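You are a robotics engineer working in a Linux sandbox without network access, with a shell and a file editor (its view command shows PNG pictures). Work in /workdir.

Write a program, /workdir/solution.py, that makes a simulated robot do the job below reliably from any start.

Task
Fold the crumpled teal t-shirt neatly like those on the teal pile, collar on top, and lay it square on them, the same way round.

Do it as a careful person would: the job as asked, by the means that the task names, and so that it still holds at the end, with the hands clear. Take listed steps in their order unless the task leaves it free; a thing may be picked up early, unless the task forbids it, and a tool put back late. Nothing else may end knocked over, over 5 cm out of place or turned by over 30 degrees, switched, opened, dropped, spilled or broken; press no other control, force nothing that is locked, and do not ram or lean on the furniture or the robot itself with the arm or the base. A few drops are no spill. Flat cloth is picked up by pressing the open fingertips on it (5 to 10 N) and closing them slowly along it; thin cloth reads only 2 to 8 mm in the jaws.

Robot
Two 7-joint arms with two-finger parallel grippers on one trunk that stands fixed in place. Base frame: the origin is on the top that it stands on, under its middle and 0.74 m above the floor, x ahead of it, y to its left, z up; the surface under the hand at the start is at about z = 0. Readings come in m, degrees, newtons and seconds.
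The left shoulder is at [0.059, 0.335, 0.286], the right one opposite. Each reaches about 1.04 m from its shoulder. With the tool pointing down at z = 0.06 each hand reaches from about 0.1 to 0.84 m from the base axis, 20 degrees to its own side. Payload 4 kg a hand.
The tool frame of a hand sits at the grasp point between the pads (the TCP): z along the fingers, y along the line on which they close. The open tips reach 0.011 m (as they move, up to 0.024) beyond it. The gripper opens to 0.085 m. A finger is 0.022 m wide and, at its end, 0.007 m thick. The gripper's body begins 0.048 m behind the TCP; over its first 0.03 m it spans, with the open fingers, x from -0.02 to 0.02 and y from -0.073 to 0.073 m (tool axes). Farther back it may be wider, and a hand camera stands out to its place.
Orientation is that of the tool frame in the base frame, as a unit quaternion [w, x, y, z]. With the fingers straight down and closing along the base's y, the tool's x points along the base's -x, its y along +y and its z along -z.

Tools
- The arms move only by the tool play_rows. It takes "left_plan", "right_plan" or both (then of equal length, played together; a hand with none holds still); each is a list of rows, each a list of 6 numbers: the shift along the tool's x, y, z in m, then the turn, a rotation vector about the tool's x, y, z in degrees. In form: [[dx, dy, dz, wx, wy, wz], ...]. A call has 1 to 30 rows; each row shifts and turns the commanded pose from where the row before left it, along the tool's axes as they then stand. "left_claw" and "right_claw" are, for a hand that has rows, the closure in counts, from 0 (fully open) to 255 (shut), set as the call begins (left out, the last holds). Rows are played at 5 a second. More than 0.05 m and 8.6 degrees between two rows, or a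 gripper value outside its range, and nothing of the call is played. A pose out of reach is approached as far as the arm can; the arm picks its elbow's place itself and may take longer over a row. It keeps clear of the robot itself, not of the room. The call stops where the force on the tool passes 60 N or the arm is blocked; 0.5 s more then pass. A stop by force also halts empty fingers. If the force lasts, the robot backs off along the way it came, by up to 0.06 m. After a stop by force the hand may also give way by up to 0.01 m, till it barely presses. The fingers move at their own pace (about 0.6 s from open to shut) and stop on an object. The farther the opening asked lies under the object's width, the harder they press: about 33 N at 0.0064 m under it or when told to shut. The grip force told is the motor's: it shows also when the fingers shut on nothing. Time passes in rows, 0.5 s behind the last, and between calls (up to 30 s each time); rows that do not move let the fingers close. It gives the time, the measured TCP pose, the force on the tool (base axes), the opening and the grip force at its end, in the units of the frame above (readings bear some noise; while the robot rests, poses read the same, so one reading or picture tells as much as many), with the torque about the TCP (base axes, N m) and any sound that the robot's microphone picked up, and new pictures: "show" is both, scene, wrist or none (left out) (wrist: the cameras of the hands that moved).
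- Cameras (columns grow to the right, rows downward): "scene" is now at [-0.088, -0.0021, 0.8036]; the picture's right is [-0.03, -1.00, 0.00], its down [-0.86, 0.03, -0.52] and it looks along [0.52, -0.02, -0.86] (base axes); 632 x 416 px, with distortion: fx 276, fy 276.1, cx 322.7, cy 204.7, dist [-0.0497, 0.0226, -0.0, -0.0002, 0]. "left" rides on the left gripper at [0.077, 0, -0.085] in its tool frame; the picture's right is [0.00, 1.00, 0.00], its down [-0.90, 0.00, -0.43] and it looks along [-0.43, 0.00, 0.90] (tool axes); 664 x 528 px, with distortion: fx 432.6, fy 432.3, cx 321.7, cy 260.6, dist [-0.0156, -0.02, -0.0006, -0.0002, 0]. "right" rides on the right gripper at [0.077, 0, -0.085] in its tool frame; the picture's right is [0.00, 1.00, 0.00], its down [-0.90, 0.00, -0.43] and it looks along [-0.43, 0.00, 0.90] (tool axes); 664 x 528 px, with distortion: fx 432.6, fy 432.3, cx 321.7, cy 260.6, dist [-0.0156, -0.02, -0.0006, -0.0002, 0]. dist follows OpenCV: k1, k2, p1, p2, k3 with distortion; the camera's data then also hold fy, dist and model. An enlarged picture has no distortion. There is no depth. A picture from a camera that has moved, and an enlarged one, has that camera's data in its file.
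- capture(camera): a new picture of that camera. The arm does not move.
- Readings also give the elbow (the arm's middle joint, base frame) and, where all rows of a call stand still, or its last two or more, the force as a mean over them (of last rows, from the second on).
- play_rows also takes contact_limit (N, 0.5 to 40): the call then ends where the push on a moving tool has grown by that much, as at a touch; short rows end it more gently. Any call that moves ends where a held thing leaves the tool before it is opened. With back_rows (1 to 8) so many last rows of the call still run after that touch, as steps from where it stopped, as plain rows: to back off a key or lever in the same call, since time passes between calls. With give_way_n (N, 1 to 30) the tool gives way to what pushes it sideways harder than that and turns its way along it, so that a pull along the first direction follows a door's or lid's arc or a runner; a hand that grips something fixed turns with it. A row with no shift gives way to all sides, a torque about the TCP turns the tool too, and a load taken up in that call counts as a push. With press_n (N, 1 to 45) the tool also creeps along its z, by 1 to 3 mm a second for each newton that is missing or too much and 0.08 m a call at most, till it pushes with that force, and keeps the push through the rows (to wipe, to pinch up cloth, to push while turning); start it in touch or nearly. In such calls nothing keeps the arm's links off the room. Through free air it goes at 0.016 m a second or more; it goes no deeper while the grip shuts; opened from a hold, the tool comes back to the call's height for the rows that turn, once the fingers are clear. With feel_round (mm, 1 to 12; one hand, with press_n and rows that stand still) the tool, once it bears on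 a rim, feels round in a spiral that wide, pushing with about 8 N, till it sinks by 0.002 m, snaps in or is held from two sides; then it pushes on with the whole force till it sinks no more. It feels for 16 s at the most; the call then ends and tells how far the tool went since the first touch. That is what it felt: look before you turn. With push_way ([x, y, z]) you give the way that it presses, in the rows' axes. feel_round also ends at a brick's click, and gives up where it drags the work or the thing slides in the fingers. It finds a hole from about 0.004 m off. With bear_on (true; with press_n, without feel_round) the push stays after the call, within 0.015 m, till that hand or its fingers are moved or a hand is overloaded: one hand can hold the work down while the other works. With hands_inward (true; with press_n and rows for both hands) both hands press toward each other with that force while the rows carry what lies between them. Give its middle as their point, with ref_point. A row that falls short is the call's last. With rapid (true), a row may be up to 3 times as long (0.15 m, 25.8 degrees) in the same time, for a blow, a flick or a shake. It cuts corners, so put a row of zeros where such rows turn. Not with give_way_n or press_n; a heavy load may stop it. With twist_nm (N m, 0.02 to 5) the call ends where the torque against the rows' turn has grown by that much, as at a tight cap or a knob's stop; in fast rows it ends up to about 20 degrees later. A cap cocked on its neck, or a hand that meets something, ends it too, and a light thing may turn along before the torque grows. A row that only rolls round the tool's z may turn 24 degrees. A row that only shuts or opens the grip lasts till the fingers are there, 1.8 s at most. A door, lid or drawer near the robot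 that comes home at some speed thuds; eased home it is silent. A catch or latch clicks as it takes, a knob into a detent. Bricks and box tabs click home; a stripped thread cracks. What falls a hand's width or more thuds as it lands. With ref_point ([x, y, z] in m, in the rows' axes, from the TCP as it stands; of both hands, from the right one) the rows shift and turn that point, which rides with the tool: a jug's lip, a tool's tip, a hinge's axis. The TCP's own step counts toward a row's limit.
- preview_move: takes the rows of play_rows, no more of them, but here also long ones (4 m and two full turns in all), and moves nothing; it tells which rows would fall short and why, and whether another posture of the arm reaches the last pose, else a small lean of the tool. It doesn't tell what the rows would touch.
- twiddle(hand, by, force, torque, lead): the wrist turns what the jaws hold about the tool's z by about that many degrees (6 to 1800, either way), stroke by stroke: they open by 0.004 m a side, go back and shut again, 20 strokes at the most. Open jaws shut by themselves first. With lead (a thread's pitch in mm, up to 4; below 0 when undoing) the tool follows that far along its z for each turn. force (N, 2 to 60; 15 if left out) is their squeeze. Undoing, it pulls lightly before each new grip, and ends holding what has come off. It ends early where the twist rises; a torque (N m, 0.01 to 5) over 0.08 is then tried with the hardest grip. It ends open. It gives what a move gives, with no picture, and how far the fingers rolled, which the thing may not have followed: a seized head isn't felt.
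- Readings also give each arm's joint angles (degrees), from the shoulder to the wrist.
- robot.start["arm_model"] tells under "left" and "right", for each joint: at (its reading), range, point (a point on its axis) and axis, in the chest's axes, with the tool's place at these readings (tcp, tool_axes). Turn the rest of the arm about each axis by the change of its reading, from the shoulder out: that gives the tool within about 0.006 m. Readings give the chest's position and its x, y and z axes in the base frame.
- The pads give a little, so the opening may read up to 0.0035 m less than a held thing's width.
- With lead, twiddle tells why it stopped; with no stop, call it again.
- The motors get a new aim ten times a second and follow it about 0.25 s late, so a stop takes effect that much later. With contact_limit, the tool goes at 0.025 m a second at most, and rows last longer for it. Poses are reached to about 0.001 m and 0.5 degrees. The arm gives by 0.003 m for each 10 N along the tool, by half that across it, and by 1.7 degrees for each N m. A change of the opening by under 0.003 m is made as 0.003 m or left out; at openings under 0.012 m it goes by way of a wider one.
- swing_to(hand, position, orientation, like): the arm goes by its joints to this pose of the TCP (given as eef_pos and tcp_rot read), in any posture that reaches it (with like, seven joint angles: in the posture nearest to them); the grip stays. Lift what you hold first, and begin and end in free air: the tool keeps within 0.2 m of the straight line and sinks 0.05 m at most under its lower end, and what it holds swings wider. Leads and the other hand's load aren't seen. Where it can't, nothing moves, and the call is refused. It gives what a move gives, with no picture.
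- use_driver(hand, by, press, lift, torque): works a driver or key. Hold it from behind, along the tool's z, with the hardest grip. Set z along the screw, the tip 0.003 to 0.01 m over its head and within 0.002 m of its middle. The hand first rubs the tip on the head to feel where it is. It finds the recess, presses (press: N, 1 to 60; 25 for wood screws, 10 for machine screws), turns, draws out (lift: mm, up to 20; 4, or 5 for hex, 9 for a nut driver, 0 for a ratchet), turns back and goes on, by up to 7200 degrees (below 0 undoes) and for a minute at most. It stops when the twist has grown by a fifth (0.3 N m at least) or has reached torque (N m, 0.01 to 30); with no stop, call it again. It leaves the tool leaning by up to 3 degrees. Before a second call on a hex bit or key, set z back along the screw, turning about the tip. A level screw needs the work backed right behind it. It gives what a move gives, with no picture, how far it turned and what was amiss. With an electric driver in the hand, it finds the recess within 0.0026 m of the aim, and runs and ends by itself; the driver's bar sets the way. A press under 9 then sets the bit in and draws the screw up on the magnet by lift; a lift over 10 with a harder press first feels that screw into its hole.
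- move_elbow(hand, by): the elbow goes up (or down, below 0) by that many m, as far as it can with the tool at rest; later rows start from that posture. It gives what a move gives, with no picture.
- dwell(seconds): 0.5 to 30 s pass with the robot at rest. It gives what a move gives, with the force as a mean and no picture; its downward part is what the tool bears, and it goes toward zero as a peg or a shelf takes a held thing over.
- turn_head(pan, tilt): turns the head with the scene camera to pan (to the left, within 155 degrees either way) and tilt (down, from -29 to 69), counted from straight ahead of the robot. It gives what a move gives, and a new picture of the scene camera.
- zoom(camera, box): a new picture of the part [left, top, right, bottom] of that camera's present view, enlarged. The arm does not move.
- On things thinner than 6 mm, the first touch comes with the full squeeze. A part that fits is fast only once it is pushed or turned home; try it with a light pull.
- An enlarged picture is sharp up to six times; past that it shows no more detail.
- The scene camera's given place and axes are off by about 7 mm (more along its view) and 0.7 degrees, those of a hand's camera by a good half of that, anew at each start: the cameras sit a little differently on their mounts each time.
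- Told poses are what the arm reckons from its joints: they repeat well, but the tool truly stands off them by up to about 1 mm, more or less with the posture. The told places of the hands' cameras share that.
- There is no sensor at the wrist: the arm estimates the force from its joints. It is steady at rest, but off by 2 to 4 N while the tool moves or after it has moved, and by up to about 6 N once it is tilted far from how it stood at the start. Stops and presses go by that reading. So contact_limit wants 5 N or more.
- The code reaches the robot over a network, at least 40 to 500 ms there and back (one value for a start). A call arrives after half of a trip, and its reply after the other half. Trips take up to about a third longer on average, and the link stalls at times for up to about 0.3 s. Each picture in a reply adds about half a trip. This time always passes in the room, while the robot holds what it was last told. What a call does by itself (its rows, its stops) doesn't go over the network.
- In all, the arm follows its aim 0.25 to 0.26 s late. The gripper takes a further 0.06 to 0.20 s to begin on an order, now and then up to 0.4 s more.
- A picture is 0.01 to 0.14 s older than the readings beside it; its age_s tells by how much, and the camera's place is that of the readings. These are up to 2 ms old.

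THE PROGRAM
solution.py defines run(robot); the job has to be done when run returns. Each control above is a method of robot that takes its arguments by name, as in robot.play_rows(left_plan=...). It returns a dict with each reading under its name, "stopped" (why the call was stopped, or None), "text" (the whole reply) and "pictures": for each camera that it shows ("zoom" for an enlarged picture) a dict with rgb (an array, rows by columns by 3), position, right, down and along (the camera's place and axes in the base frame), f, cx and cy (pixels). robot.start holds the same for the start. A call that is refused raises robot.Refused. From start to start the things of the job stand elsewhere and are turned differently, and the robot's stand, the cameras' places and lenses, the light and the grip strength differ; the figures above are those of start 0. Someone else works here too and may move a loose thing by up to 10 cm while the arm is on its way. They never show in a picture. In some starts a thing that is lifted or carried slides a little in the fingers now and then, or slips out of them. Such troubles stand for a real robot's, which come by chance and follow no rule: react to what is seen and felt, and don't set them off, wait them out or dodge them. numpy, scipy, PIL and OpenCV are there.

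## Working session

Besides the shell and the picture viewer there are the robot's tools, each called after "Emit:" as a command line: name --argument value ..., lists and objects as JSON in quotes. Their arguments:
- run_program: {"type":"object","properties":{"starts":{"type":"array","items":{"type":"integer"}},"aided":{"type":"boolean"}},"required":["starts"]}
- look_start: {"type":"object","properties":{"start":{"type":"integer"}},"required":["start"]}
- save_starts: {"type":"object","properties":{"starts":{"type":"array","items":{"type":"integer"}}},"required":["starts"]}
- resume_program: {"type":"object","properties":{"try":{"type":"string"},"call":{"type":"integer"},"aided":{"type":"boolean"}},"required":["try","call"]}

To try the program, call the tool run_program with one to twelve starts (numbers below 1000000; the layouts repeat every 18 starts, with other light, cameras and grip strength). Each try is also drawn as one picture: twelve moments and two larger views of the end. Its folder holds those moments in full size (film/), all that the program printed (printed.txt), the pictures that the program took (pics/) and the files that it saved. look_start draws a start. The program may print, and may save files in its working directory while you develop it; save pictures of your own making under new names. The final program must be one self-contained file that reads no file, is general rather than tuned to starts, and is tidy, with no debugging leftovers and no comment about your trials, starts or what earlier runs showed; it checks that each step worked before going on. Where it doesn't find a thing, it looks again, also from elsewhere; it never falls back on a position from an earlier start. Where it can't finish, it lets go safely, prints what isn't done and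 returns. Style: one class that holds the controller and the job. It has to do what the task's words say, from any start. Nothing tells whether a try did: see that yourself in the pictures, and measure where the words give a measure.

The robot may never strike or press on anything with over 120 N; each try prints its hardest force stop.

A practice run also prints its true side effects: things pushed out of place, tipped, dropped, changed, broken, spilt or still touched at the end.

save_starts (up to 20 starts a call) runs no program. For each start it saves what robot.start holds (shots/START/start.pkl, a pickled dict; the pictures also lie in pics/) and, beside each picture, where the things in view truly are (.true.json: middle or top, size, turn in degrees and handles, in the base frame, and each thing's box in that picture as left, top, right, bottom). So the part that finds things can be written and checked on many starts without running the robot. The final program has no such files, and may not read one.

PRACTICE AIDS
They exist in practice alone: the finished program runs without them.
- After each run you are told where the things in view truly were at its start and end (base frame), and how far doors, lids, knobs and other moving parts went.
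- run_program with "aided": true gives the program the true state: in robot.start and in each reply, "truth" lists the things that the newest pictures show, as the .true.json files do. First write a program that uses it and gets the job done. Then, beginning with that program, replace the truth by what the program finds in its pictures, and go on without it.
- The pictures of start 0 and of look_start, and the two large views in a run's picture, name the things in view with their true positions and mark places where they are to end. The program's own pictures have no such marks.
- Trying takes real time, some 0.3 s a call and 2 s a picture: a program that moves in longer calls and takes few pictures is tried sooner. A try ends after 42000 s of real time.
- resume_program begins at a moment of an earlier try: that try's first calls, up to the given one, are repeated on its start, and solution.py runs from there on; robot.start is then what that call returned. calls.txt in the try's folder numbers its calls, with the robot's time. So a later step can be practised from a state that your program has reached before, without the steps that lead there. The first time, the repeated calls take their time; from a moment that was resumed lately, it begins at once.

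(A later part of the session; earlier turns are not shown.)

```bash
cd /workdir/src; wc -l *; cat p0_head.py p1_vision.py
```

```text
   73 p0_head.py
  176 p1_vision.py
  195 p2_shape.py
  295 p3_arm.py
  833 p4_class.py
 1572 total
"""Folds a crumpled t-shirt and lays it on the pile of folded ones.

Lengths are in m and angles in degrees, all in the base frame. A hand's pose is the vector
[x, y, z, azimuth, lean_x, lean_y]: the place of the shut fingertips, the side to which the hand's
camera stands out (the fingers close across it) and the lean of the fingers from straight down.
"""
import contextlib
import itertools
from types import SimpleNamespace

import cv2
import numpy as np
from scipy import ndimage, optimize
from scipy.spatial.transform import Rotation

HANDS = ('left', 'right')
SIDE = {'left': 1.0, 'right': -1.0}

# Top views: a row is a step along x and a column a step along y.
CELL = 0.0015
CORNER = np.array([-0.3, -0.96])
SHAPE = (800, 1280)

EDGE_STEP = 0.002

# The robot
TIP = 0.024                     # shut fingertips beyond the TCP
FULL_OPENING = 0.0855
UPPER_ARM, FOREARM, HAND = 0.4208, 0.3143, 0.3335
CHEST = np.array([0, 0, 0.2858])
SHOULDER = {hand: CHEST + [0.06, 0.33 * SIDE[hand], 0] for hand in HANDS}
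ROW_TURN = 8.0

# Balls (x, y, z, radius) that enclose a hand, in its tool axes from the fingertips, and the fixed parts.
HAND_BALLS = np.array([[0, 0, -0.022, 0.02], [0, 0.032, -0.07, 0.03], [0, -0.032, -0.07, 0.03],
                       [0, 0, -0.115, 0.044], [0, 0, -0.17, 0.047], [0, 0, -0.25, 0.047], [0, 0, -HAND, 0.052],
                       [0.086, 0, -0.115, 0.034], [0.056, 0.028, -0.185, 0.026], [0.056, -0.028, -0.185, 0.026]])
TRUNK_BALLS = np.array([[0.06, y, z, radius] for y in (0.33, -0.33)
                        for z, radius in ((0.03, 0.05), (0.09, 0.05), (0.15, 0.05), (0.22, 0.055), (0.286, 0.065))]
                       + [[0, 0, 0.04, 0.048], [0.03, 0, 0.115, 0.036], [-0.09, 0, 0.8, 0.08]]
                       + [[-0.02 - 0.08 * z, 0, z, 0.042] for z in np.arange(0.14, 0.75, 0.08)])

COMFORTS = (0.025, 0.05)        # the margins below which a pose begins to cost, in a first and a second planning
LEAST_MARGINS = (0.0, -0.008)   # the margins that a way is tried with

# How readily a pose gives way: degrees of azimuth, of lean toward the camera's side and of lean across it.
RIGID = 0.01
PINCHING = (18.0, 18.0, 2.0)
CARRYING = (35.0, 30.0, 30.0)
LANDING = (25.0, 20.0, 20.0)
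GRABBING = (45.0, 18.0, 2.0)
DANGLING = (90.0, 40.0, 40.0)
LAYING = [CARRYING] * 7 + [LANDING] * 3
FOLDING = [PINCHING] + [LANDING] * 7 + [CARRYING]
PILING = [(10, 22, 2)] + [(12, 25, 25)] * 2 + [(15, 40, 40)] * 7 + [(10, 35, 25)] * 3 + [(15, 40, 40)] * 2
PARK = {hand: np.array([0.37, 0.35 * SIDE[hand], 0.33, 0, 0, 0]) for hand in HANDS}

# The t-shirt, spread out
SHIRT_LENGTH = 0.435
HEM_WIDTH, CUFF_WIDTH = 0.295, 0.095
LAYER = 0.0009
# How far it hangs from one tip, from two tips and from its hem
LINE_DEPTH, SPREAD_DEPTH, HEM_DEPTH = 0.44, 0.31, 0.415

# Pinches at an edge: the opening of the jaws and how far inside the edge their middle is
HEM_PINCH, SIDE_PINCH, STRIP_PINCH = (0.028, 0.008), (0.028, 0.007), (0.032, 0.008)

# The job
SIZE_TOLERANCE = 0.021
STICKING_OUT = 0.012
UNREACHABLE = 80.0              # the cost of a place where a step is out of reach
LAST_RESTART = 680.0            # the time after which a shirt that lies askew is left on the pile
TIME_LIMIT, STEP_LIMIT = 950.0, 60

# ---------------------------------------------------------------- plane geometry

def unit(vector):
    vector = np.asarray(vector, float)
    return vector / np.maximum(np.linalg.norm(vector, axis=-1, keepdims=True), 1e-9)


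def heading(angle):
    """The level unit vector at this angle."""
    return np.stack([np.cos(np.radians(angle)), np.sin(np.radians(angle))], -1)


def bearing(vector):
    vector = np.asarray(vector, float)
    return np.degrees(np.arctan2(vector[..., 1], vector[..., 0]))


def left_of(vector):
    vector = np.asarray(vector, float)
    return np.stack([-vector[..., 1], vector[..., 0]], -1)


def wrapped(angle):
    return (angle + 180.0) % 360.0 - 180.0


def distance(a, b):
    return np.linalg.norm(np.asarray(a, float) - b, axis=-1)


# ---------------------------------------------------------------- cameras

def camera_axes(picture):
    return np.stack([picture['right'], picture['down'], picture['along']], 1)


def remounted(picture, error):
    """The picture with its camera shifted and turned by error, in the camera's own axes."""
    axes = camera_axes(picture)
    right, down, along = (axes @ Rotation.from_rotvec(error[3:]).as_matrix()).T
    return {**picture, 'position': picture['position'] + axes @ error[:3], 'right': right, 'down': down, 'along': along}


def project(picture, points):
    """The pixels (column, row) that show these points; far outside the picture where none does."""
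    local = (np.asarray(points, float) - picture['position']) @ camera_axes(picture)
    x, y = np.moveaxis(local[..., :2] / np.maximum(local[..., 2:], 1e-3), -1, 0)
    k1, k2, p1, p2, k3 = picture.get('dist', np.zeros(5))
    r2 = np.minimum(x * x + y * y, 2.5)
    gain = 1 + r2 * (k1 + r2 * (k2 + r2 * k3))
    column = picture['cx'] + picture['f'] * (x * gain + 2 * p1 * x * y + p2 * (r2 + 2 * x * x))
    row = picture['cy'] + picture.get('fy', picture['f']) * (y * gain + 2 * p2 * x * y + p1 * (r2 + 2 * y * y))
    return np.where((r2 < 2.5)[..., None], np.stack([column, row], -1), -1e4)


def at_height(points, z):
    points = np.asarray(points, float)
    return np.concatenate([points, np.full(points.shape[:-1] + (1,), z)], -1)


def cell_points(cells):
    return CORNER + CELL * np.asarray(cells, float)


def point_cells(points):
    return np.clip(np.rint((np.asarray(points) - CORNER) / CELL).astype(int), 0, np.array(SHAPE) - 1)


def sample(raster, points):
    cells = point_cells(points)
    return raster[cells[..., 0], cells[..., 1]]


def top_view(picture, z=0.0):
    """The picture as if everything in it lay at height z and were seen from above; black where unseen."""
    coarse = np.stack(np.meshgrid(np.arange(1.5, SHAPE[0], 4), np.arange(1.5, SHAPE[1], 4), indexing='ij'), -1)
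    pixels = project(picture, at_height(cell_points(coarse), z)).astype(np.float32)
    return cv2.remap(picture['rgb'], cv2.resize(pixels, SHAPE[::-1]), None, cv2.INTER_LINEAR)


def disc(radius):
    size = 2 * int(round(radius / CELL)) + 1
    return cv2.getStructuringElement(cv2.MORPH_ELLIPSE, (size, size))


def morph(mask, operation, radius):
    return cv2.morphologyEx(mask.astype(np.uint8), operation, disc(radius)) > 0


def hues(image):
    """The logarithms of red over green and of green over blue, and the brightness."""
    smooth = cv2.GaussianBlur(image.astype(np.float32), (0, 0), 0.8) + 3
    red, green, blue = np.moveaxis(smooth, -1, 0)
    return np.log(red / green), np.log(green / blue), green


def wood_mask(image):
    """Where a top view shows the bare table: the prevailing warm colour, paler in glare and deeper in shade."""
    red, yellow, bright = hues(image)
    warm = (red > 0.02) & (red < 0.33) & (yellow > 0.13) & (yellow > red) & (bright > 50)
    if warm.sum() < 1000:
        return warm
    deeper = yellow - np.median(yellow[warm])
    redder = red - np.median(red[warm]) - 0.45 * deeper
    like = (abs(redder) < 0.06) & (deeper > -0.17) & (deeper < 0.35) & (bright > 35)
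    return morph(morph(like, cv2.MORPH_CLOSE, 0.003), cv2.MORPH_OPEN, 0.012)


def floor_mask(image, table):
    """Where a top view shows the floor, which is a good deal redder than the table."""
    red, yellow, bright = hues(image)
    like = (red > np.median(red[table]) + 0.2) & (yellow > 0.1) & (bright > 12)
    return morph(morph(like, cv2.MORPH_CLOSE, 0.009), cv2.MORPH_OPEN, 0.025)


def largest_part(mask):
    labels = ndimage.label(morph(mask, cv2.MORPH_CLOSE, 0.015))[0]
    return ndimage.binary_fill_holes(labels == np.bincount(labels[labels > 0]).argmax())


def depth_in(mask):
    """How far each cell lies inside a mask; below 0 outside."""
    return CELL * (ndimage.distance_transform_edt(mask) - ndimage.distance_transform_edt(~mask))


def wood_grain(picture):
    """The fine pattern of the table in a top view, and where there is any."""
    image = top_view(picture)
    wood = morph(wood_mask(image), cv2.MORPH_ERODE, 0.01)
    shade = np.log(image[..., 1:].sum(-1, dtype=np.float32) + 4)
    return (cv2.GaussianBlur(shade, (0, 0), 1.2) - cv2.GaussianBlur(shade, (0, 0), 5)) * wood, wood


def grain_matches(first, second, half=28, reach=30):
    """Pairs of table points at which two results of wood_grain show the same patch."""
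    pairs, margin = [], half + reach
    for row, column in itertools.product(range(margin, SHAPE[0] - margin, 36), range(margin, SHAPE[1] - margin, 36)):
        patch = np.s_[row - half:row + half + 1, column - half:column + half + 1]
        if second[1][patch].mean() < 0.95 or first[1][patch].mean() < 0.8:
            continue
        window = first[0][row - margin:row + margin + 1, column - margin:column + margin + 1]
        score = cv2.matchTemplate(window, second[0][patch], cv2.TM_CCOEFF_NORMED)
        i, j = np.unravel_index(score.argmax(), score.shape)
        if score[i, j] < 0.6 or min(i, j) == 0 or max(i, j) == 2 * reach:
            continue
        fine = [0.5 * (a - c) / min(a - 2 * b + c, -1e-6) for a, b, c in (score[i - 1:i + 2, j], score[i, j - 1:j + 2])]
        pairs.append([[row + i - reach + fine[0], column + j - reach + fine[1]], [row, column]])
    return cell_points(np.reshape(pairs, (-1, 2, 2)))


def mount_errors(views):
    """How each camera sits on its mount, from the table's grain in (camera name, picture) views."""
    names = ['scene', *HANDS]
    grains = [wood_grain(picture) for _, picture in views]
    links = []
    for a, b in itertools.combinations(range(len(views)), 2):
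        pairs = grain_matches(grains[a], grains[b]) if views[b][0] != 'scene' else []
        if len(pairs) >= 4:
            links.append([(*views[k], at_height(pairs[:, end], 0.0)) for end, k in enumerate((a, b))])
    spread = np.array([[0.006] * 3 + [0.01] * 3] + 2 * [[0.004] * 3 + [0.006] * 3])

    def landing(name, picture, points, errors):
        true = remounted(picture, errors[names.index(name)])
        rays = (points - picture['position']) @ camera_axes(picture) @ camera_axes(true).T
        return (true['position'] - rays * true['position'][2] / rays[:, 2:])[:, :2]

    def misfit(scaled):
        errors = scaled.reshape(3, 6) * spread
        return np.concatenate([0.5 * scaled] + [(landing(*a, errors) - landing(*b, errors)).ravel() / 0.0015 for a, b in links])

    rough = optimize.least_squares(misfit, np.zeros(18), loss='soft_l1').x
    fit = optimize.least_squares(misfit, rough, loss='cauchy')
    agreeing = int((abs(fit.fun[18:]).reshape(-1, 2).max(1) < 1.5).sum())
    return dict(zip(names, fit.x.reshape(3, 6) * spread)), agreeing
```

```bash
cd /workdir/src; cat p2_shape.py p3_arm.py
```

```text
# ---------------------------------------------------------------- cloth in a top view

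def print_mask(image):
    """The red of the print on a shirt's front."""
    red, _, bright = hues(image)
    return (red > 0.72) & (image[..., 0] > 110) & (bright > 15)


def shows_print(image):
    """Whether a picture of hanging cloth shows the print, which glare may pale, in the midst of teal."""
    red, yellow, bright = hues(image)
    teal = (red < -0.1) & (yellow > -0.17) & (yellow < 0.3) & (bright > 12)
    inside = ndimage.binary_fill_holes(ndimage.binary_closing(teal, iterations=3))
    return (inside & (red > 0.45) & (red - yellow > 0.35)).sum() > 0.001 * teal.size


def cloth_patches(image, least=0.008):
    """Masks of the teal things in a top view that cover at least that area, the largest first."""
    red, yellow, bright = hues(image)
    teal = morph((red < -0.14) & (yellow > -0.17) & (yellow < 0.3) & (bright > 12), cv2.MORPH_OPEN, 0.0015)
    cloth = teal | (morph(print_mask(image), cv2.MORPH_DILATE, 0.004) & morph(teal, cv2.MORPH_CLOSE, 0.025))
    labels, count = ndimage.label(morph(cloth, cv2.MORPH_CLOSE, 0.003))
    areas = np.bincount(labels.ravel(), minlength=count + 1)[1:] * CELL ** 2
    return [ndimage.binary_fill_holes(labels == k + 1) for k in np.argsort(-areas) if areas[k] > least]


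def outline(mask):
    """The edge of a mask as evenly spaced points, counterclockwise."""
    contour = max(cv2.findContours(mask.astype(np.uint8), cv2.RETR_EXTERNAL, cv2.CHAIN_APPROX_NONE)[0], key=len)
    points = ndimage.gaussian_filter1d(cell_points(contour[:, 0, ::-1]), 1.5, axis=0, mode='wrap')
    if (left_of(points) * np.roll(points, -1, 0)).sum() < 0:
        points = points[::-1]
    closed = np.vstack([points, points[:1]])
    along = np.r_[0, np.cumsum(distance(closed[1:], closed[:-1]))]
    even = np.arange(0, along[-1], EDGE_STEP)
    return np.stack([np.interp(even, along, closed[:, k]) for k in (0, 1)], 1)


def shape_of(mask, image):
    cells = np.argwhere(mask)
    marks = cell_points(np.argwhere(print_mask(image) & mask))
    return SimpleNamespace(mask=mask, image=image, edge=outline(mask), centre=cell_points(cells.mean(0)),
                           area=len(cells) * CELL ** 2, marks=marks, printed=len(marks) * CELL ** 2)


def corners(edge, scale=0.03, least=42.0):
    """The outward corners of an outline, in order: index, point, turn and the way into the cloth."""
    span = int(scale / EDGE_STEP)
    behind, ahead = unit(edge - np.roll(edge, span, 0)), unit(np.roll(edge, -span, 0) - edge)
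    turn = wrapped(bearing(ahead) - bearing(behind))
    peaks = (turn >= ndimage.maximum_filter1d(turn, 2 * span - 1, mode='wrap')) & (turn > least)
    return [SimpleNamespace(index=k, point=edge[k], turn=turn[k], inward=unit(ahead[k] - behind[k]))
            for k in np.flatnonzero(peaks)]


def hems_of(edge):
    """The pairs of corners of an outline that may be those of the hem, the likeliest first."""
    hems, run = [], int(0.09 / EDGE_STEP)
    for first, second in itertools.permutations(corners(edge), 2):
        width = distance(first.point, second.point)
        steps = (second.index - first.index) % len(edge)
        if steps * EDGE_STEP > 1.25 * width:
            continue
        inward = left_of(unit(second.point - first.point))
        sag = abs((edge[(first.index + np.arange(steps)) % len(edge)] - first.point) @ inward).max()
        sides = edge[np.array([first.index - run, second.index + run]) % len(edge)] - [first.point, second.point]
        skew = abs(wrapped(bearing(sides) - bearing(inward))).max()
        flaws = np.array([sag / 0.032, skew / 35, abs(width - HEM_WIDTH) / 0.042])
        if flaws.max() < 1 and flaws.sum() < 2.2 and np.linalg.norm(sides, axis=1).min() > 0.076:
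            hems.append((flaws.sum(), np.array([first.point, second.point])))
    return [points for _, points in sorted(hems, key=lambda hem: hem[0])]


def straight_run(edge, index, way):
    """How far, and in what direction, an outline goes on straight from an index, forward (1) or back (-1)."""
    points = edge[(index + way * np.arange(3, 100)) % len(edge)]
    steps = points - points[0]
    count = next((n for n in range(8, len(steps)) if abs(steps[:n] @ left_of(unit(steps[n]))).max() > 0.005), -1)
    return distance(points[count], edge[index]), unit(steps[count - 4])


def cuffs_of(edge):
    """The middles of the cuffs that an outline may show, each with the way into its sleeve; the likeliest first."""
    cuffs = []
    for corner in corners(edge, least=60):
        runs = [straight_run(edge, corner.index, way) for way in (1, -1)]
        (width, across), (length, inward) = sorted(runs, key=lambda run: run[0])
        flaws = np.array([abs(width - CUFF_WIDTH) / 0.025, abs(across @ inward) / 0.2, (0.16 - length) / 0.075])
        if flaws.max() < 1:
            cuffs.append((np.maximum(flaws, 0).sum(), corner.point + width / 2 * across, inward))
    return [cuff[1:] for cuff in sorted(cuffs, key=lambda cuff: cuff[0])]


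def slanted_hems_of(edge):
    """The corners that may be the hem's where the shirt lies doubled over its diagonal: the apex and the nearer end."""
    first = edge[distance(edge, edge.mean(0)).argmax()]
    ends = np.array([first, edge[distance(edge, first).argmax()]])
    across = left_of(unit(ends[1] - ends[0]))
    apex = max([first] + [corner.point for corner in corners(edge)], key=lambda point: abs((point - first) @ across))
    pair = np.array([apex, ends[distance(ends, apex).argmin()]])
    if abs((apex - first) @ across) < 0.12 or not 0.22 < distance(*pair) < 0.34:
        return []
    return [pair if left_of(pair[1] - pair[0]) @ (edge.mean(0) - apex) > 0 else pair[::-1]]


def clear_of_print(shape, hem):
    """Whether the print, if it shows, lies as far from the line through these corners as it should from the hem."""
    return shape.printed < 0.0001 or abs((shape.marks.mean(0) - hem[0]) @ left_of(unit(hem[1] - hem[0]))) > 0.13


def tips_of(shape):
    """The corners of a shape, first those that end the largest lobes and lie farthest out."""
    bulk = morph(morph(shape.mask, cv2.MORPH_OPEN, 0.06), cv2.MORPH_DILATE, 0.003)
    lobes = ndimage.label(shape.mask & ~bulk)[0]
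    sizes = CELL * np.sqrt(np.r_[0, np.bincount(lobes.ravel())[1:]])
    return sorted(corners(shape.edge, least=25), reverse=True, key=lambda tip: (
        distance(tip.point, shape.centre) + 3 * sizes[sample(lobes, tip.point + 0.003 * tip.inward)]))


def squared_up(shape, angle):
    """A frame for a shape whose long sides run at roughly this angle.

    Its origin is the middle of the near end (the hem or the fold); edge is the outline in that frame.
    """
    ways = bearing(np.roll(shape.edge, -10, 0) - np.roll(shape.edge, 10, 0))
    for spread in (30, 12, 8):
        off = wrapped(2 * (ways - angle)) / 2
        sides = [off[(abs(off) < spread) & (np.sign(heading(ways) @ heading(angle)) == sign)] for sign in (1, -1)]
        angle += np.mean([np.median(side) for side in sides if len(side) > 10] or [0])
    axes = np.array([heading(angle), left_of(heading(angle))])
    edge = shape.edge @ axes.T
    near = np.percentile(edge[:, 0], 8)
    band = edge[(edge[:, 0] > near + 0.04) & (edge[:, 0] < near + 0.14), 1]
    sides = [np.median(band[sign * (band - band.mean()) > 0]) for sign in (1, -1)]
    middle, width = np.mean(sides), sides[0] - sides[1]
    near = np.median(edge[(abs(edge[:, 1] - middle) < 0.4 * width) & (edge[:, 0] < near + 0.06), 0])
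    edge = edge - [near, middle]
    return SimpleNamespace(origin=np.array([near, middle]) @ axes, angle=angle, edge=edge, width=width,
                           length=edge[:, 0].max(), shape=shape)


def profile(frame, way, offsets):
    """How far a frame's outline reaches in a way along one of its axes, at these offsets along the other."""
    near = abs(frame.edge @ np.abs(way)[::-1] - np.asarray(offsets)[..., None]) < EDGE_STEP
    return np.where(near, frame.edge @ way, -1).max(-1)


def flank(frame, side):
    """Points along the left (1) or right (-1) side of a frame's outline: how far along and how far out."""
    along = np.arange(0.004, frame.length - 0.03, EDGE_STEP)
    return along, profile(frame, (0, side), along)


def side_grips(frame, side):
    """Where to take a side of a flat shirt, at its hem and at its sleeve: how far along and how far out."""
    along, out = flank(frame, side)
    hem = along[(out > frame.width / 2 - 0.012).argmax()] + 0.011
    out = ndimage.uniform_filter1d(out, 9)
    sleeve = along[np.where(along > 0.2, out + 0.15 * along, -1).argmax()]
    return [(at, np.interp(at, along, out)) for at in (hem, sleeve)]


def neck_in(frame):
    """How far the neck lies to the left in a frame, and by how much the outline there departs from a collar's."""
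    across, offsets = np.arange(-0.14, 0.14, EDGE_STEP), np.linspace(-0.064, 0.064, 65)
    collar = np.where(abs(offsets) < 0.05, -0.018 * (1 - (offsets / 0.05) ** 2), -0.4 * (abs(offsets) - 0.05))
    windows = np.lib.stride_tricks.sliding_window_view(profile(frame, (1, 0), across), len(offsets))
    misfit = (windows - collar).std(1)
    return across[misfit.argmin() + len(offsets) // 2], misfit.min()


def box_round(edge):
    """The centre, length, width and lengthwise angle of the smallest rectangle round an outline."""
    points = cv2.boxPoints(cv2.minAreaRect(edge.astype(np.float32))).astype(float)
    short, long = sorted([points[1] - points[0], points[2] - points[1]], key=np.linalg.norm)
    return points.mean(0), np.linalg.norm(long), np.linalg.norm(short), bearing(long)


def crossing(rays):
    """The point that lies closest to these (origin, point) rays."""
    across = [np.eye(3) - np.outer(unit(point - origin), unit(point - origin)) for origin, point in rays]
    return np.linalg.lstsq(np.vstack(across), np.concatenate([m @ ray[0] for m, ray in zip(across, rays)]), rcond=None)[0]


def ring(centre, radius):
    return centre + radius * heading(np.arange(0, 360, 15))


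def filled(points):
    """A mask of the convex area round these points."""
    mask = np.zeros(SHAPE, np.uint8)
    cv2.fillConvexPoly(mask, cv2.convexHull(point_cells(points)[:, ::-1].astype(np.int32)), 1)
    return mask > 0


# ---------------------------------------------------------------- arms

def corner_drop(poses):
    """How far a corner of the fingertips hangs below their middle as the hand leans."""
    return 0.011 * np.sin(np.radians(np.linalg.norm(poses[..., 4:], axis=-1)))


def tool_axes(poses):
    """The tool's x, y and z axes, as columns, for any number of poses."""
    poses = np.asarray(poses, float)
    flat = poses.reshape(-1, 6)
    turn = Rotation.from_rotvec(np.radians(flat[:, 3:4] - 180) * [0, 0, 1])
    lean = Rotation.from_rotvec(at_height(-left_of(np.radians(flat[:, 4:])), 0.0))
    return ((lean * turn).as_matrix() * [-1, 1, -1]).reshape(poses.shape[:-1] + (3, 3))


def read_pose(reply, hand, near):
    """The measured pose of a hand, with the azimuth that is closest to near."""
    axes = Rotation.from_quat(np.roll(reply[f'{hand}_tcp_rot'], -1)).as_matrix()
    lean = np.degrees(np.arccos(np.clip(-axes[2, 2], -1, 1))) * unit(axes[:2, 2])
    level = tool_axes([0, 0, 0, 0, *lean])
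    azimuth = np.degrees(np.arctan2(-axes[:, 0] @ level[:, 1], axes[:, 0] @ level[:, 0]))
    return np.r_[reply[f'{hand}_eef_pos'] + TIP * axes[:, 2], near + wrapped(azimuth - near), lean]


def rows_between(poses):
    """The rows of play_rows that lead through these poses."""
    axes = tool_axes(poses)
    tcp = np.asarray(poses)[:, :3] - TIP * axes[..., 2]
    shifts = np.einsum('nij,ni->nj', axes[:-1], np.diff(tcp, axis=0))
    turns = Rotation.from_matrix(np.einsum('nij,nik->njk', axes[:-1], axes[1:])).as_rotvec(degrees=True)
    return np.hstack([shifts, turns]).tolist()


def gap(first, second):
    """The least free distance between two sets of balls."""
    (a, a_radii), (b, b_radii) = first, second
    squares = (a * a).sum(-1)[..., :, None] + (b * b).sum(-1)[..., None, :] - 2 * a @ np.swapaxes(b, -1, -2)
    return (np.sqrt(np.maximum(squares, 0)) - a_radii[:, None] - b_radii).min((-1, -2))


def arm_balls(poses, axes, elbow, shoulder, space):
    """The balls round an arm, and their margins (m) to the trunk, the table, the walls and the pile."""
    wrist = poses[..., :3] - HAND * axes[..., 2]
    links = [wrist + share * (elbow - wrist) for share in (0.25, 0.5, 0.75, 1.0)]
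    links += [elbow + share * (shoulder - elbow) for share in (0.25, 0.5, 0.75)]
    hand = poses[..., None, :3] + HAND_BALLS[:, :3] @ np.swapaxes(axes, -1, -2)
    centres = np.concatenate([hand, np.stack(links, -2)], -2)
    radii = np.r_[HAND_BALLS[:, 3], 0.05, 0.05, 0.055, 0.065, 0.055, 0.055, 0.055]
    margins = [gap((centres[..., :-3, :], radii[:-3]), (TRUNK_BALLS[:, :3], TRUNK_BALLS[:, 3])),
               (centres[..., 3:, 2] - radii[3:]).min(-1), (sample(space.walls, centres[..., :2]) - radii).min(-1) - 0.01,
               (np.maximum(sample(space.pile, centres[..., :2]) - 0.006, centres[..., 2] - space.top) - radii).min(-1)]
    return (centres, radii), margins


def posture(hand, poses, space):
    """The balls round an arm that comes to these poses from its parking place, and its margins (m) to all limits."""
    poses = np.asarray(poses, float)
    axes, shoulder = tool_axes(poses), SHOULDER[hand]
    wrist = poses[..., :3] - HAND * axes[..., 2]
    reach, way = distance(wrist, shoulder), unit(wrist - shoulder)
    outward, up = unit(way[..., :2]), unit([0, 0, 1] - way * way[..., 2:])
    span = np.clip(reach, 0.15, 0.73)[..., None]
    foot = (UPPER_ARM ** 2 - FOREARM ** 2 + span ** 2) / (2 * span)
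    # The elbow swivels to the side as the hand leans and turns.
    swivel = -np.radians(0.65 * (poses[..., 4:] * left_of(outward)).sum(-1) + 0.14 * bearing(way) + 0.04 * poses[..., 3])
    out = np.cos(swivel)[..., None] * up + np.sin(swivel)[..., None] * at_height(left_of(outward), 0.0)
    elbow = shoulder + foot * way + np.sqrt(UPPER_ARM ** 2 - foot ** 2) * out
    forearm = np.einsum('...i,...ij->...j', unit(wrist - elbow), axes)
    bend = np.degrees(np.arccos(np.clip(forearm[..., 2], -1, 1)))
    twist = poses[..., 3] - bearing(way)
    twist += wrapped(bearing(forearm) - twist)
    swayed = np.min([sample(space.walls, elbow[..., :2] + sway * left_of(outward)) for sway in (0.05, -0.05)], 0)
    balls, margins = arm_balls(poses, axes, elbow, shoulder, space)
    margins += [0.722 - reach, reach - 0.245, 0.002 * (113 - bend), 0.002 * (168 - abs(twist)),
                0.5 * (((elbow - shoulder)[..., :2] * outward).sum(-1) + 0.06), 0.5 * (swayed - 0.06)]
    return balls, np.stack(margins, -1)


def joint_frames(model, angles):
    """The places and axes of an arm's joints, and its TCP and tool axes, at these joint angles."""
    turn, shift, places, axes = np.eye(3), CHEST, [], []
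    turns = Rotation.from_rotvec(np.radians(angles - model['at'])[:, None] * model['axis']).as_matrix()
    for point, axis, own in zip(model['point'], model['axis'], turns):
        places.append(shift + turn @ point)
        axes.append(turn @ axis)
        turn = turn @ own
        shift = places[-1] - turn @ point
    return np.array(places), np.array(axes), shift + turn @ model['tcp'], turn @ np.transpose(model['tool_axes'])


def followed(hand, poses, space, model, angles):
    """Like posture, for an arm that sets out with these joint angles and turns its joints as little as it can."""
    path, elbows, misses, wanted = [], [], [], tool_axes(poses)
    for pose, axes in zip(poses, wanted):
        for _ in range(4):
            places, pivots, tcp, tool = joint_frames(model, angles)
            miss = np.r_[pose[:3] - TIP * axes[:, 2] - tcp, 0.3 * Rotation.from_matrix(axes @ tool.T).as_rotvec()]
            if np.linalg.norm(miss) < 0.001:
                break
            slopes = np.vstack([np.cross(pivots, tcp - places).T, 0.3 * pivots.T])
            change = slopes.T @ np.linalg.solve(slopes @ slopes.T + 1e-4 * np.eye(6), miss)
            angles = angles + np.degrees(np.clip(change, -0.2, 0.2))
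        path.append(angles)
        elbows.append(places[3])
        misses.append(np.linalg.norm(miss))
    path, elbows, (lowest, highest) = np.array(path), np.array(elbows), np.transpose(model['range'])
    balls, margins = arm_balls(poses, wanted, elbows, SHOULDER[hand], space)
    margins += [0.002 * (np.minimum(path - lowest, highest - path).min(1) - 2), 0.006 - np.array(misses)]
    return balls, np.stack(margins, -1)


def uncrossed(poses):
    """How far the hands keep to their own sides: of each other, or one of the line along the other's arm."""
    sides = [poses['left'][..., 1] - poses['right'][..., 1]]
    for hand, other in (HANDS, HANDS[::-1]):
        along, to_other = (poses[name][..., :2] - SHOULDER[hand][:2] for name in (hand, other))
        sides.append(-SIDE[hand] * (left_of(unit(along)) * to_other).sum(-1))
    return np.max(sides, 0)


def eased(wanted, give, space, comfort):
    """Turns and leans the wanted poses of both hands as far as reach and clearance ask for.

    wanted and give hold an array for each hand. give tells, for each pose, the degrees of azimuth, of lean toward
    the camera's side and of lean across it that cost one point. Returns the poses, their cost and their least margin.
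    """
    def hardship(margins):
        return 4 * (np.maximum(1 - margins / comfort, 0) ** 2).sum(-1)

    def varied(hand, change):
        azimuth = wanted[hand][..., 3:4] + change[..., :1]
        side = heading(azimuth[..., 0])
        lean = wanted[hand][..., 4:] + change[..., 1:2] * side + change[..., 2:] * left_of(side)
        return np.concatenate([np.broadcast_to(wanted[hand][..., :3], change.shape), azimuth, lean], -1)

    changes = {hand: np.zeros(give[hand].shape) for hand in HANDS}
    poses = dict(wanted)
    steps = np.vstack([np.zeros(3), np.eye(3), -np.eye(3)]).reshape((7,) + (1,) * (give['left'].ndim - 1) + (3,))
    for size in (12, 12, 12, 8, 6, 3, 3):
        for hand, other in (HANDS, HANDS[::-1]):
            tried = changes[hand] + size * steps
            balls, margins = posture(hand, varied(hand, tried), space)
            apart = gap(balls, posture(other, poses[other], space)[0])[..., None]
            cost = hardship(margins) + hardship(apart) + ((tried / give[hand]) ** 2).sum(-1)
            changes[hand] = np.take_along_axis(tried, cost.argmin(0)[None, ..., None], 0)[0]
            poses[hand] = varied(hand, changes[hand])
    (left, left_margins), (right, right_margins) = (posture(hand, poses[hand], space) for hand in HANDS)
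    margins = np.concatenate([left_margins, right_margins, np.stack([gap(left, right), uncrossed(poses) - 0.03], -1)], -1)
    cost = hardship(margins) + sum(((changes[hand] / give[hand]) ** 2).sum(-1) for hand in HANDS)
    return poses, cost, margins.min(-1)


def plans(choices, give, resting, space, comfort=COMFORTS[0], regrip=False, least=-0.006):
    """Feasible plans for these choices, the easiest first.

    A choice is (tracks by hand, extra cost); a hand without a track stays at its resting pose.
    With regrip a hand may take its track with the camera on either side.
    """
    options = []
    for number, (tracks, extra) in enumerate(choices):
        sides = []
        for hand, track in tracks.items():
            twist = track[:, 3] - bearing(track[:, :2] - SHOULDER[hand][:2])
            turns = sorted(np.arange(-720, 721, 180), key=lambda turn: abs(twist + turn).max())[:2] if regrip else [0]
            sides.append([track + [0, 0, 0, turn, 0, 0] for turn in turns])
        options += [(number, dict(zip(tracks, picked)), extra) for picked in itertools.product(*sides)]
    give = np.asarray(give, float)
    wanted = {hand: np.array([tracks.get(hand, np.tile(resting[hand], (len(give), 1))) for _, tracks, _ in options]) for hand in HANDS}
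    gives = {hand: np.array([give if hand in tracks else np.full_like(give, RIGID) for _, tracks, _ in options]) for hand in HANDS}
    poses, cost, margin = eased(wanted, gives, space, comfort)
    found = []
    for k, (number, tracks, extra) in enumerate(options):
        turning = sum(abs(poses[hand][k, 0, 3] - resting[hand][3]) + abs(poses[hand][k, -1, 3]) for hand in tracks)
        if margin[k].min() > least:
            found.append(SimpleNamespace(tracks={hand: poses[hand][k] for hand in tracks}, choice=number,
                                         cost=cost[k].mean() + 0.3 * cost[k].max() + extra + turning / 900))
    return sorted(found, key=lambda plan: plan.cost)


def awkwardness(hand, poses, space):
    """A quick guess at how hard it is for a hand to bring its fingertips to these places."""
    points, z = poses[..., :2], poses[..., 2]
    radius = distance(points, SHOULDER[hand][:2])
    excess = [(0.28 - radius) / 0.06, (radius - 0.7 + 0.1 * z) / 0.05, (0.17 - distance(points, [0.01, 0])) / 0.03,
              (0.17 - distance(points, SHOULDER[hand][:2] * [1, -1])) / 0.03, (0.1 - points[..., 0]) / 0.05,
              (0.13 - sample(space.walls, points)) / 0.03,
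              np.minimum(0.065 - sample(space.pile, points), space.top + 0.02 - z) / 0.015]
    return (np.maximum(excess, 0) ** 2).sum(0)


# ---------------------------------------------------------------- tracks
# A track is the row of poses that one hand goes through. Most are laid out in a frame of the cloth, whose first
# axis runs from the held edge toward the cloth that trails it (from hem to collar), and then placed on the table.

def spot(points, origin, angle):
    """Points of a frame at this origin and angle, in the base frame."""
    points = np.asarray(points, float)
    return origin + points[..., :1] * heading(angle) + points[..., 1:] * left_of(heading(angle))


def placed(tracks, origin, angle):
    """Tracks of a frame at this origin and angle, in the base frame."""
    tracks = np.asarray(tracks, float)
    return np.concatenate([spot(tracks[..., :2], origin, angle), tracks[..., 2:4] + [0, angle], spot(tracks[..., 4:], 0, angle)], -1)


def either_way(tracks):
    """The ways to give one or two tracks to the hands."""
    return [dict(zip(hands, tracks)) for hands in itertools.permutations(HANDS, len(tracks))]


def fold_choices(tracks, origin, angle):
    """The choices for folding along tracks of a frame: by either hand, and at a cost with less lean."""
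    tracks = placed(tracks, origin, angle)
    leans = ((1, 0), (0.3, 3)) if tracks[..., 4:].any() else ((1, 0),)
    return [(way, cost) for share, cost in leans for way in either_way(tracks * [1, 1, 1, 1, share, share])]


def in_rows(start, ways, step):
    """The poses, one a row, that lead each hand from its start through its poses in ways."""
    legs = np.array([[start[hand], *way] for hand, way in ways.items()], float)
    rows = [legs[:, :0]]
    for begin, end in zip(legs.swapaxes(0, 1)[:-1], legs.swapaxes(0, 1)[1:]):
        lean = distance(end[:, 4:], begin[:, 4:])
        shift = distance(end[:, :3], begin[:, :3]) + TIP * np.radians(lean)
        turn = np.hypot(abs(end - begin)[:, 3] + 0.4 * lean, lean)
        count = int(np.ceil(max(shift.max() / step, turn.max() / ROW_TURN, 1) - 1e-6))
        rows.append(np.linspace(begin, end, count + 1, axis=1)[:, 1:])
    return dict(zip(ways, np.concatenate(rows, 1)))


def withdrawn(track):
    """The track with two more poses, which take the opened fingers out of the cloth and above it."""
    back = np.array(track[-1], float)
    back[:3] += [0, 0, 0.005] - 0.035 * tool_axes(back)[:, 2]
    return np.vstack([track, back, back * [1, 1, 1, 1, 0.4, 0.4] + [0, 0, 0.07, 0, 0, 0]])


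def wiped(track):
    """The track with two more poses, in which the opened fingers go on and brush the pinched edge flat."""
    last, onward = np.array(track[-1], float), unit(np.subtract(track[-1][:2], track[0][:2]))
    return np.vstack([track, last + [*(0.045 * onward), 0.001, 0, 0, 0], last + [*(0.05 * onward), 0.07, 0, 0, 0]])


def lay_track(depth, offset, lean=0, low=0.009):
    """Lays hanging cloth down by drawing it over the table, to the frame's origin."""
    way = [(depth + 0.02, depth + 0.035, 0), (depth, depth, 0), (depth - 0.12, depth - 0.08, 0),
           (depth / 2 - 0.03, depth / 2, 0.3), (0.06, 0.08, 0.8), (0, low, 1)]
    return np.array([[along, offset, z, 0, share * lean, 0] for along, z, share in way])


def fold_track(start, end, closing, lean, rise, low):
    """Carries the cloth at start over the fold line that lies about halfway to end."""
    start, end = np.asarray(start, float), np.asarray(end, float)
    back, height = unit(start - end), rise * distance(start, end) / 2
    way = [(0, 0, 0), (0.05, 0.2, 0), (0.25, 0.72, 0.1), (0.5, 1, 0.4), (0.75, 0.7, 0.8), (0.95, 0.2, 1), (1, 0, 1)]
    return np.array([[*(start + share * (end - start)), low + up * height, closing + 90, *(leaning * lean * back)]
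                     for share, up, leaning in way])


def side_by_side(middle, span):
    return {hand: middle + [0, SIDE[hand] * span / 2] for hand in HANDS}


def swing_tracks(start, end, heights):
    """Tracks that carry the line between the hands from the poses start to the places end, turning them with it."""
    lines = [poses['left'][:2] - poses['right'][:2] for poses in (start, end)]
    middles = [(poses['left'][:2] + poses['right'][:2]) / 2 for poses in (start, end)]
    turn, share = wrapped(bearing(lines[1]) - bearing(lines[0])), np.linspace(0, 1, len(heights))[:, None]
    spans = np.linalg.norm(lines, axis=1)
    line = heading(bearing(lines[0]) + turn * share[:, 0]) * (spans[0] + share * (spans[1] - spans[0]))
    middle = middles[0] + share * (middles[1] - middles[0])
    return {hand: np.hstack([middle + SIDE[hand] * line / 2, np.c_[heights], start[hand][3] + turn * share, 0 * line])
            for hand in HANDS}


def reaching_across(hand, track):
    """The track with the hand leaning round the front of the other arm where it reaches over to that arm's side."""
    track, beyond = np.array(track), -SIDE[hand] * track[:, 1] - 0.15
    track[:, 4] += np.clip(beyond / 0.1, 0, 1) * np.minimum(120 * (track[:, 0] - 0.32) - track[:, 4], 0)
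    track[:, 5] -= SIDE[hand] * 115 * np.maximum(beyond, 0)
    return track


def orbit(hand, start, end, count):
    """Poses from start to end, both left out, that go round the hand's shoulder."""
    ends = np.array([start, end], float)
    arms = ends[:, :2] - SHOULDER[hand][:2]
    ends[:, 0], ends[:, 1] = np.linalg.norm(arms, axis=1), bearing(arms)
    poses = np.linspace(*ends, count + 2)[1:-1]
    poses[:, :2] = SHOULDER[hand][:2] + np.maximum(poses[:, :1], 0.24) * heading(poses[:, 1])
    return poses
```

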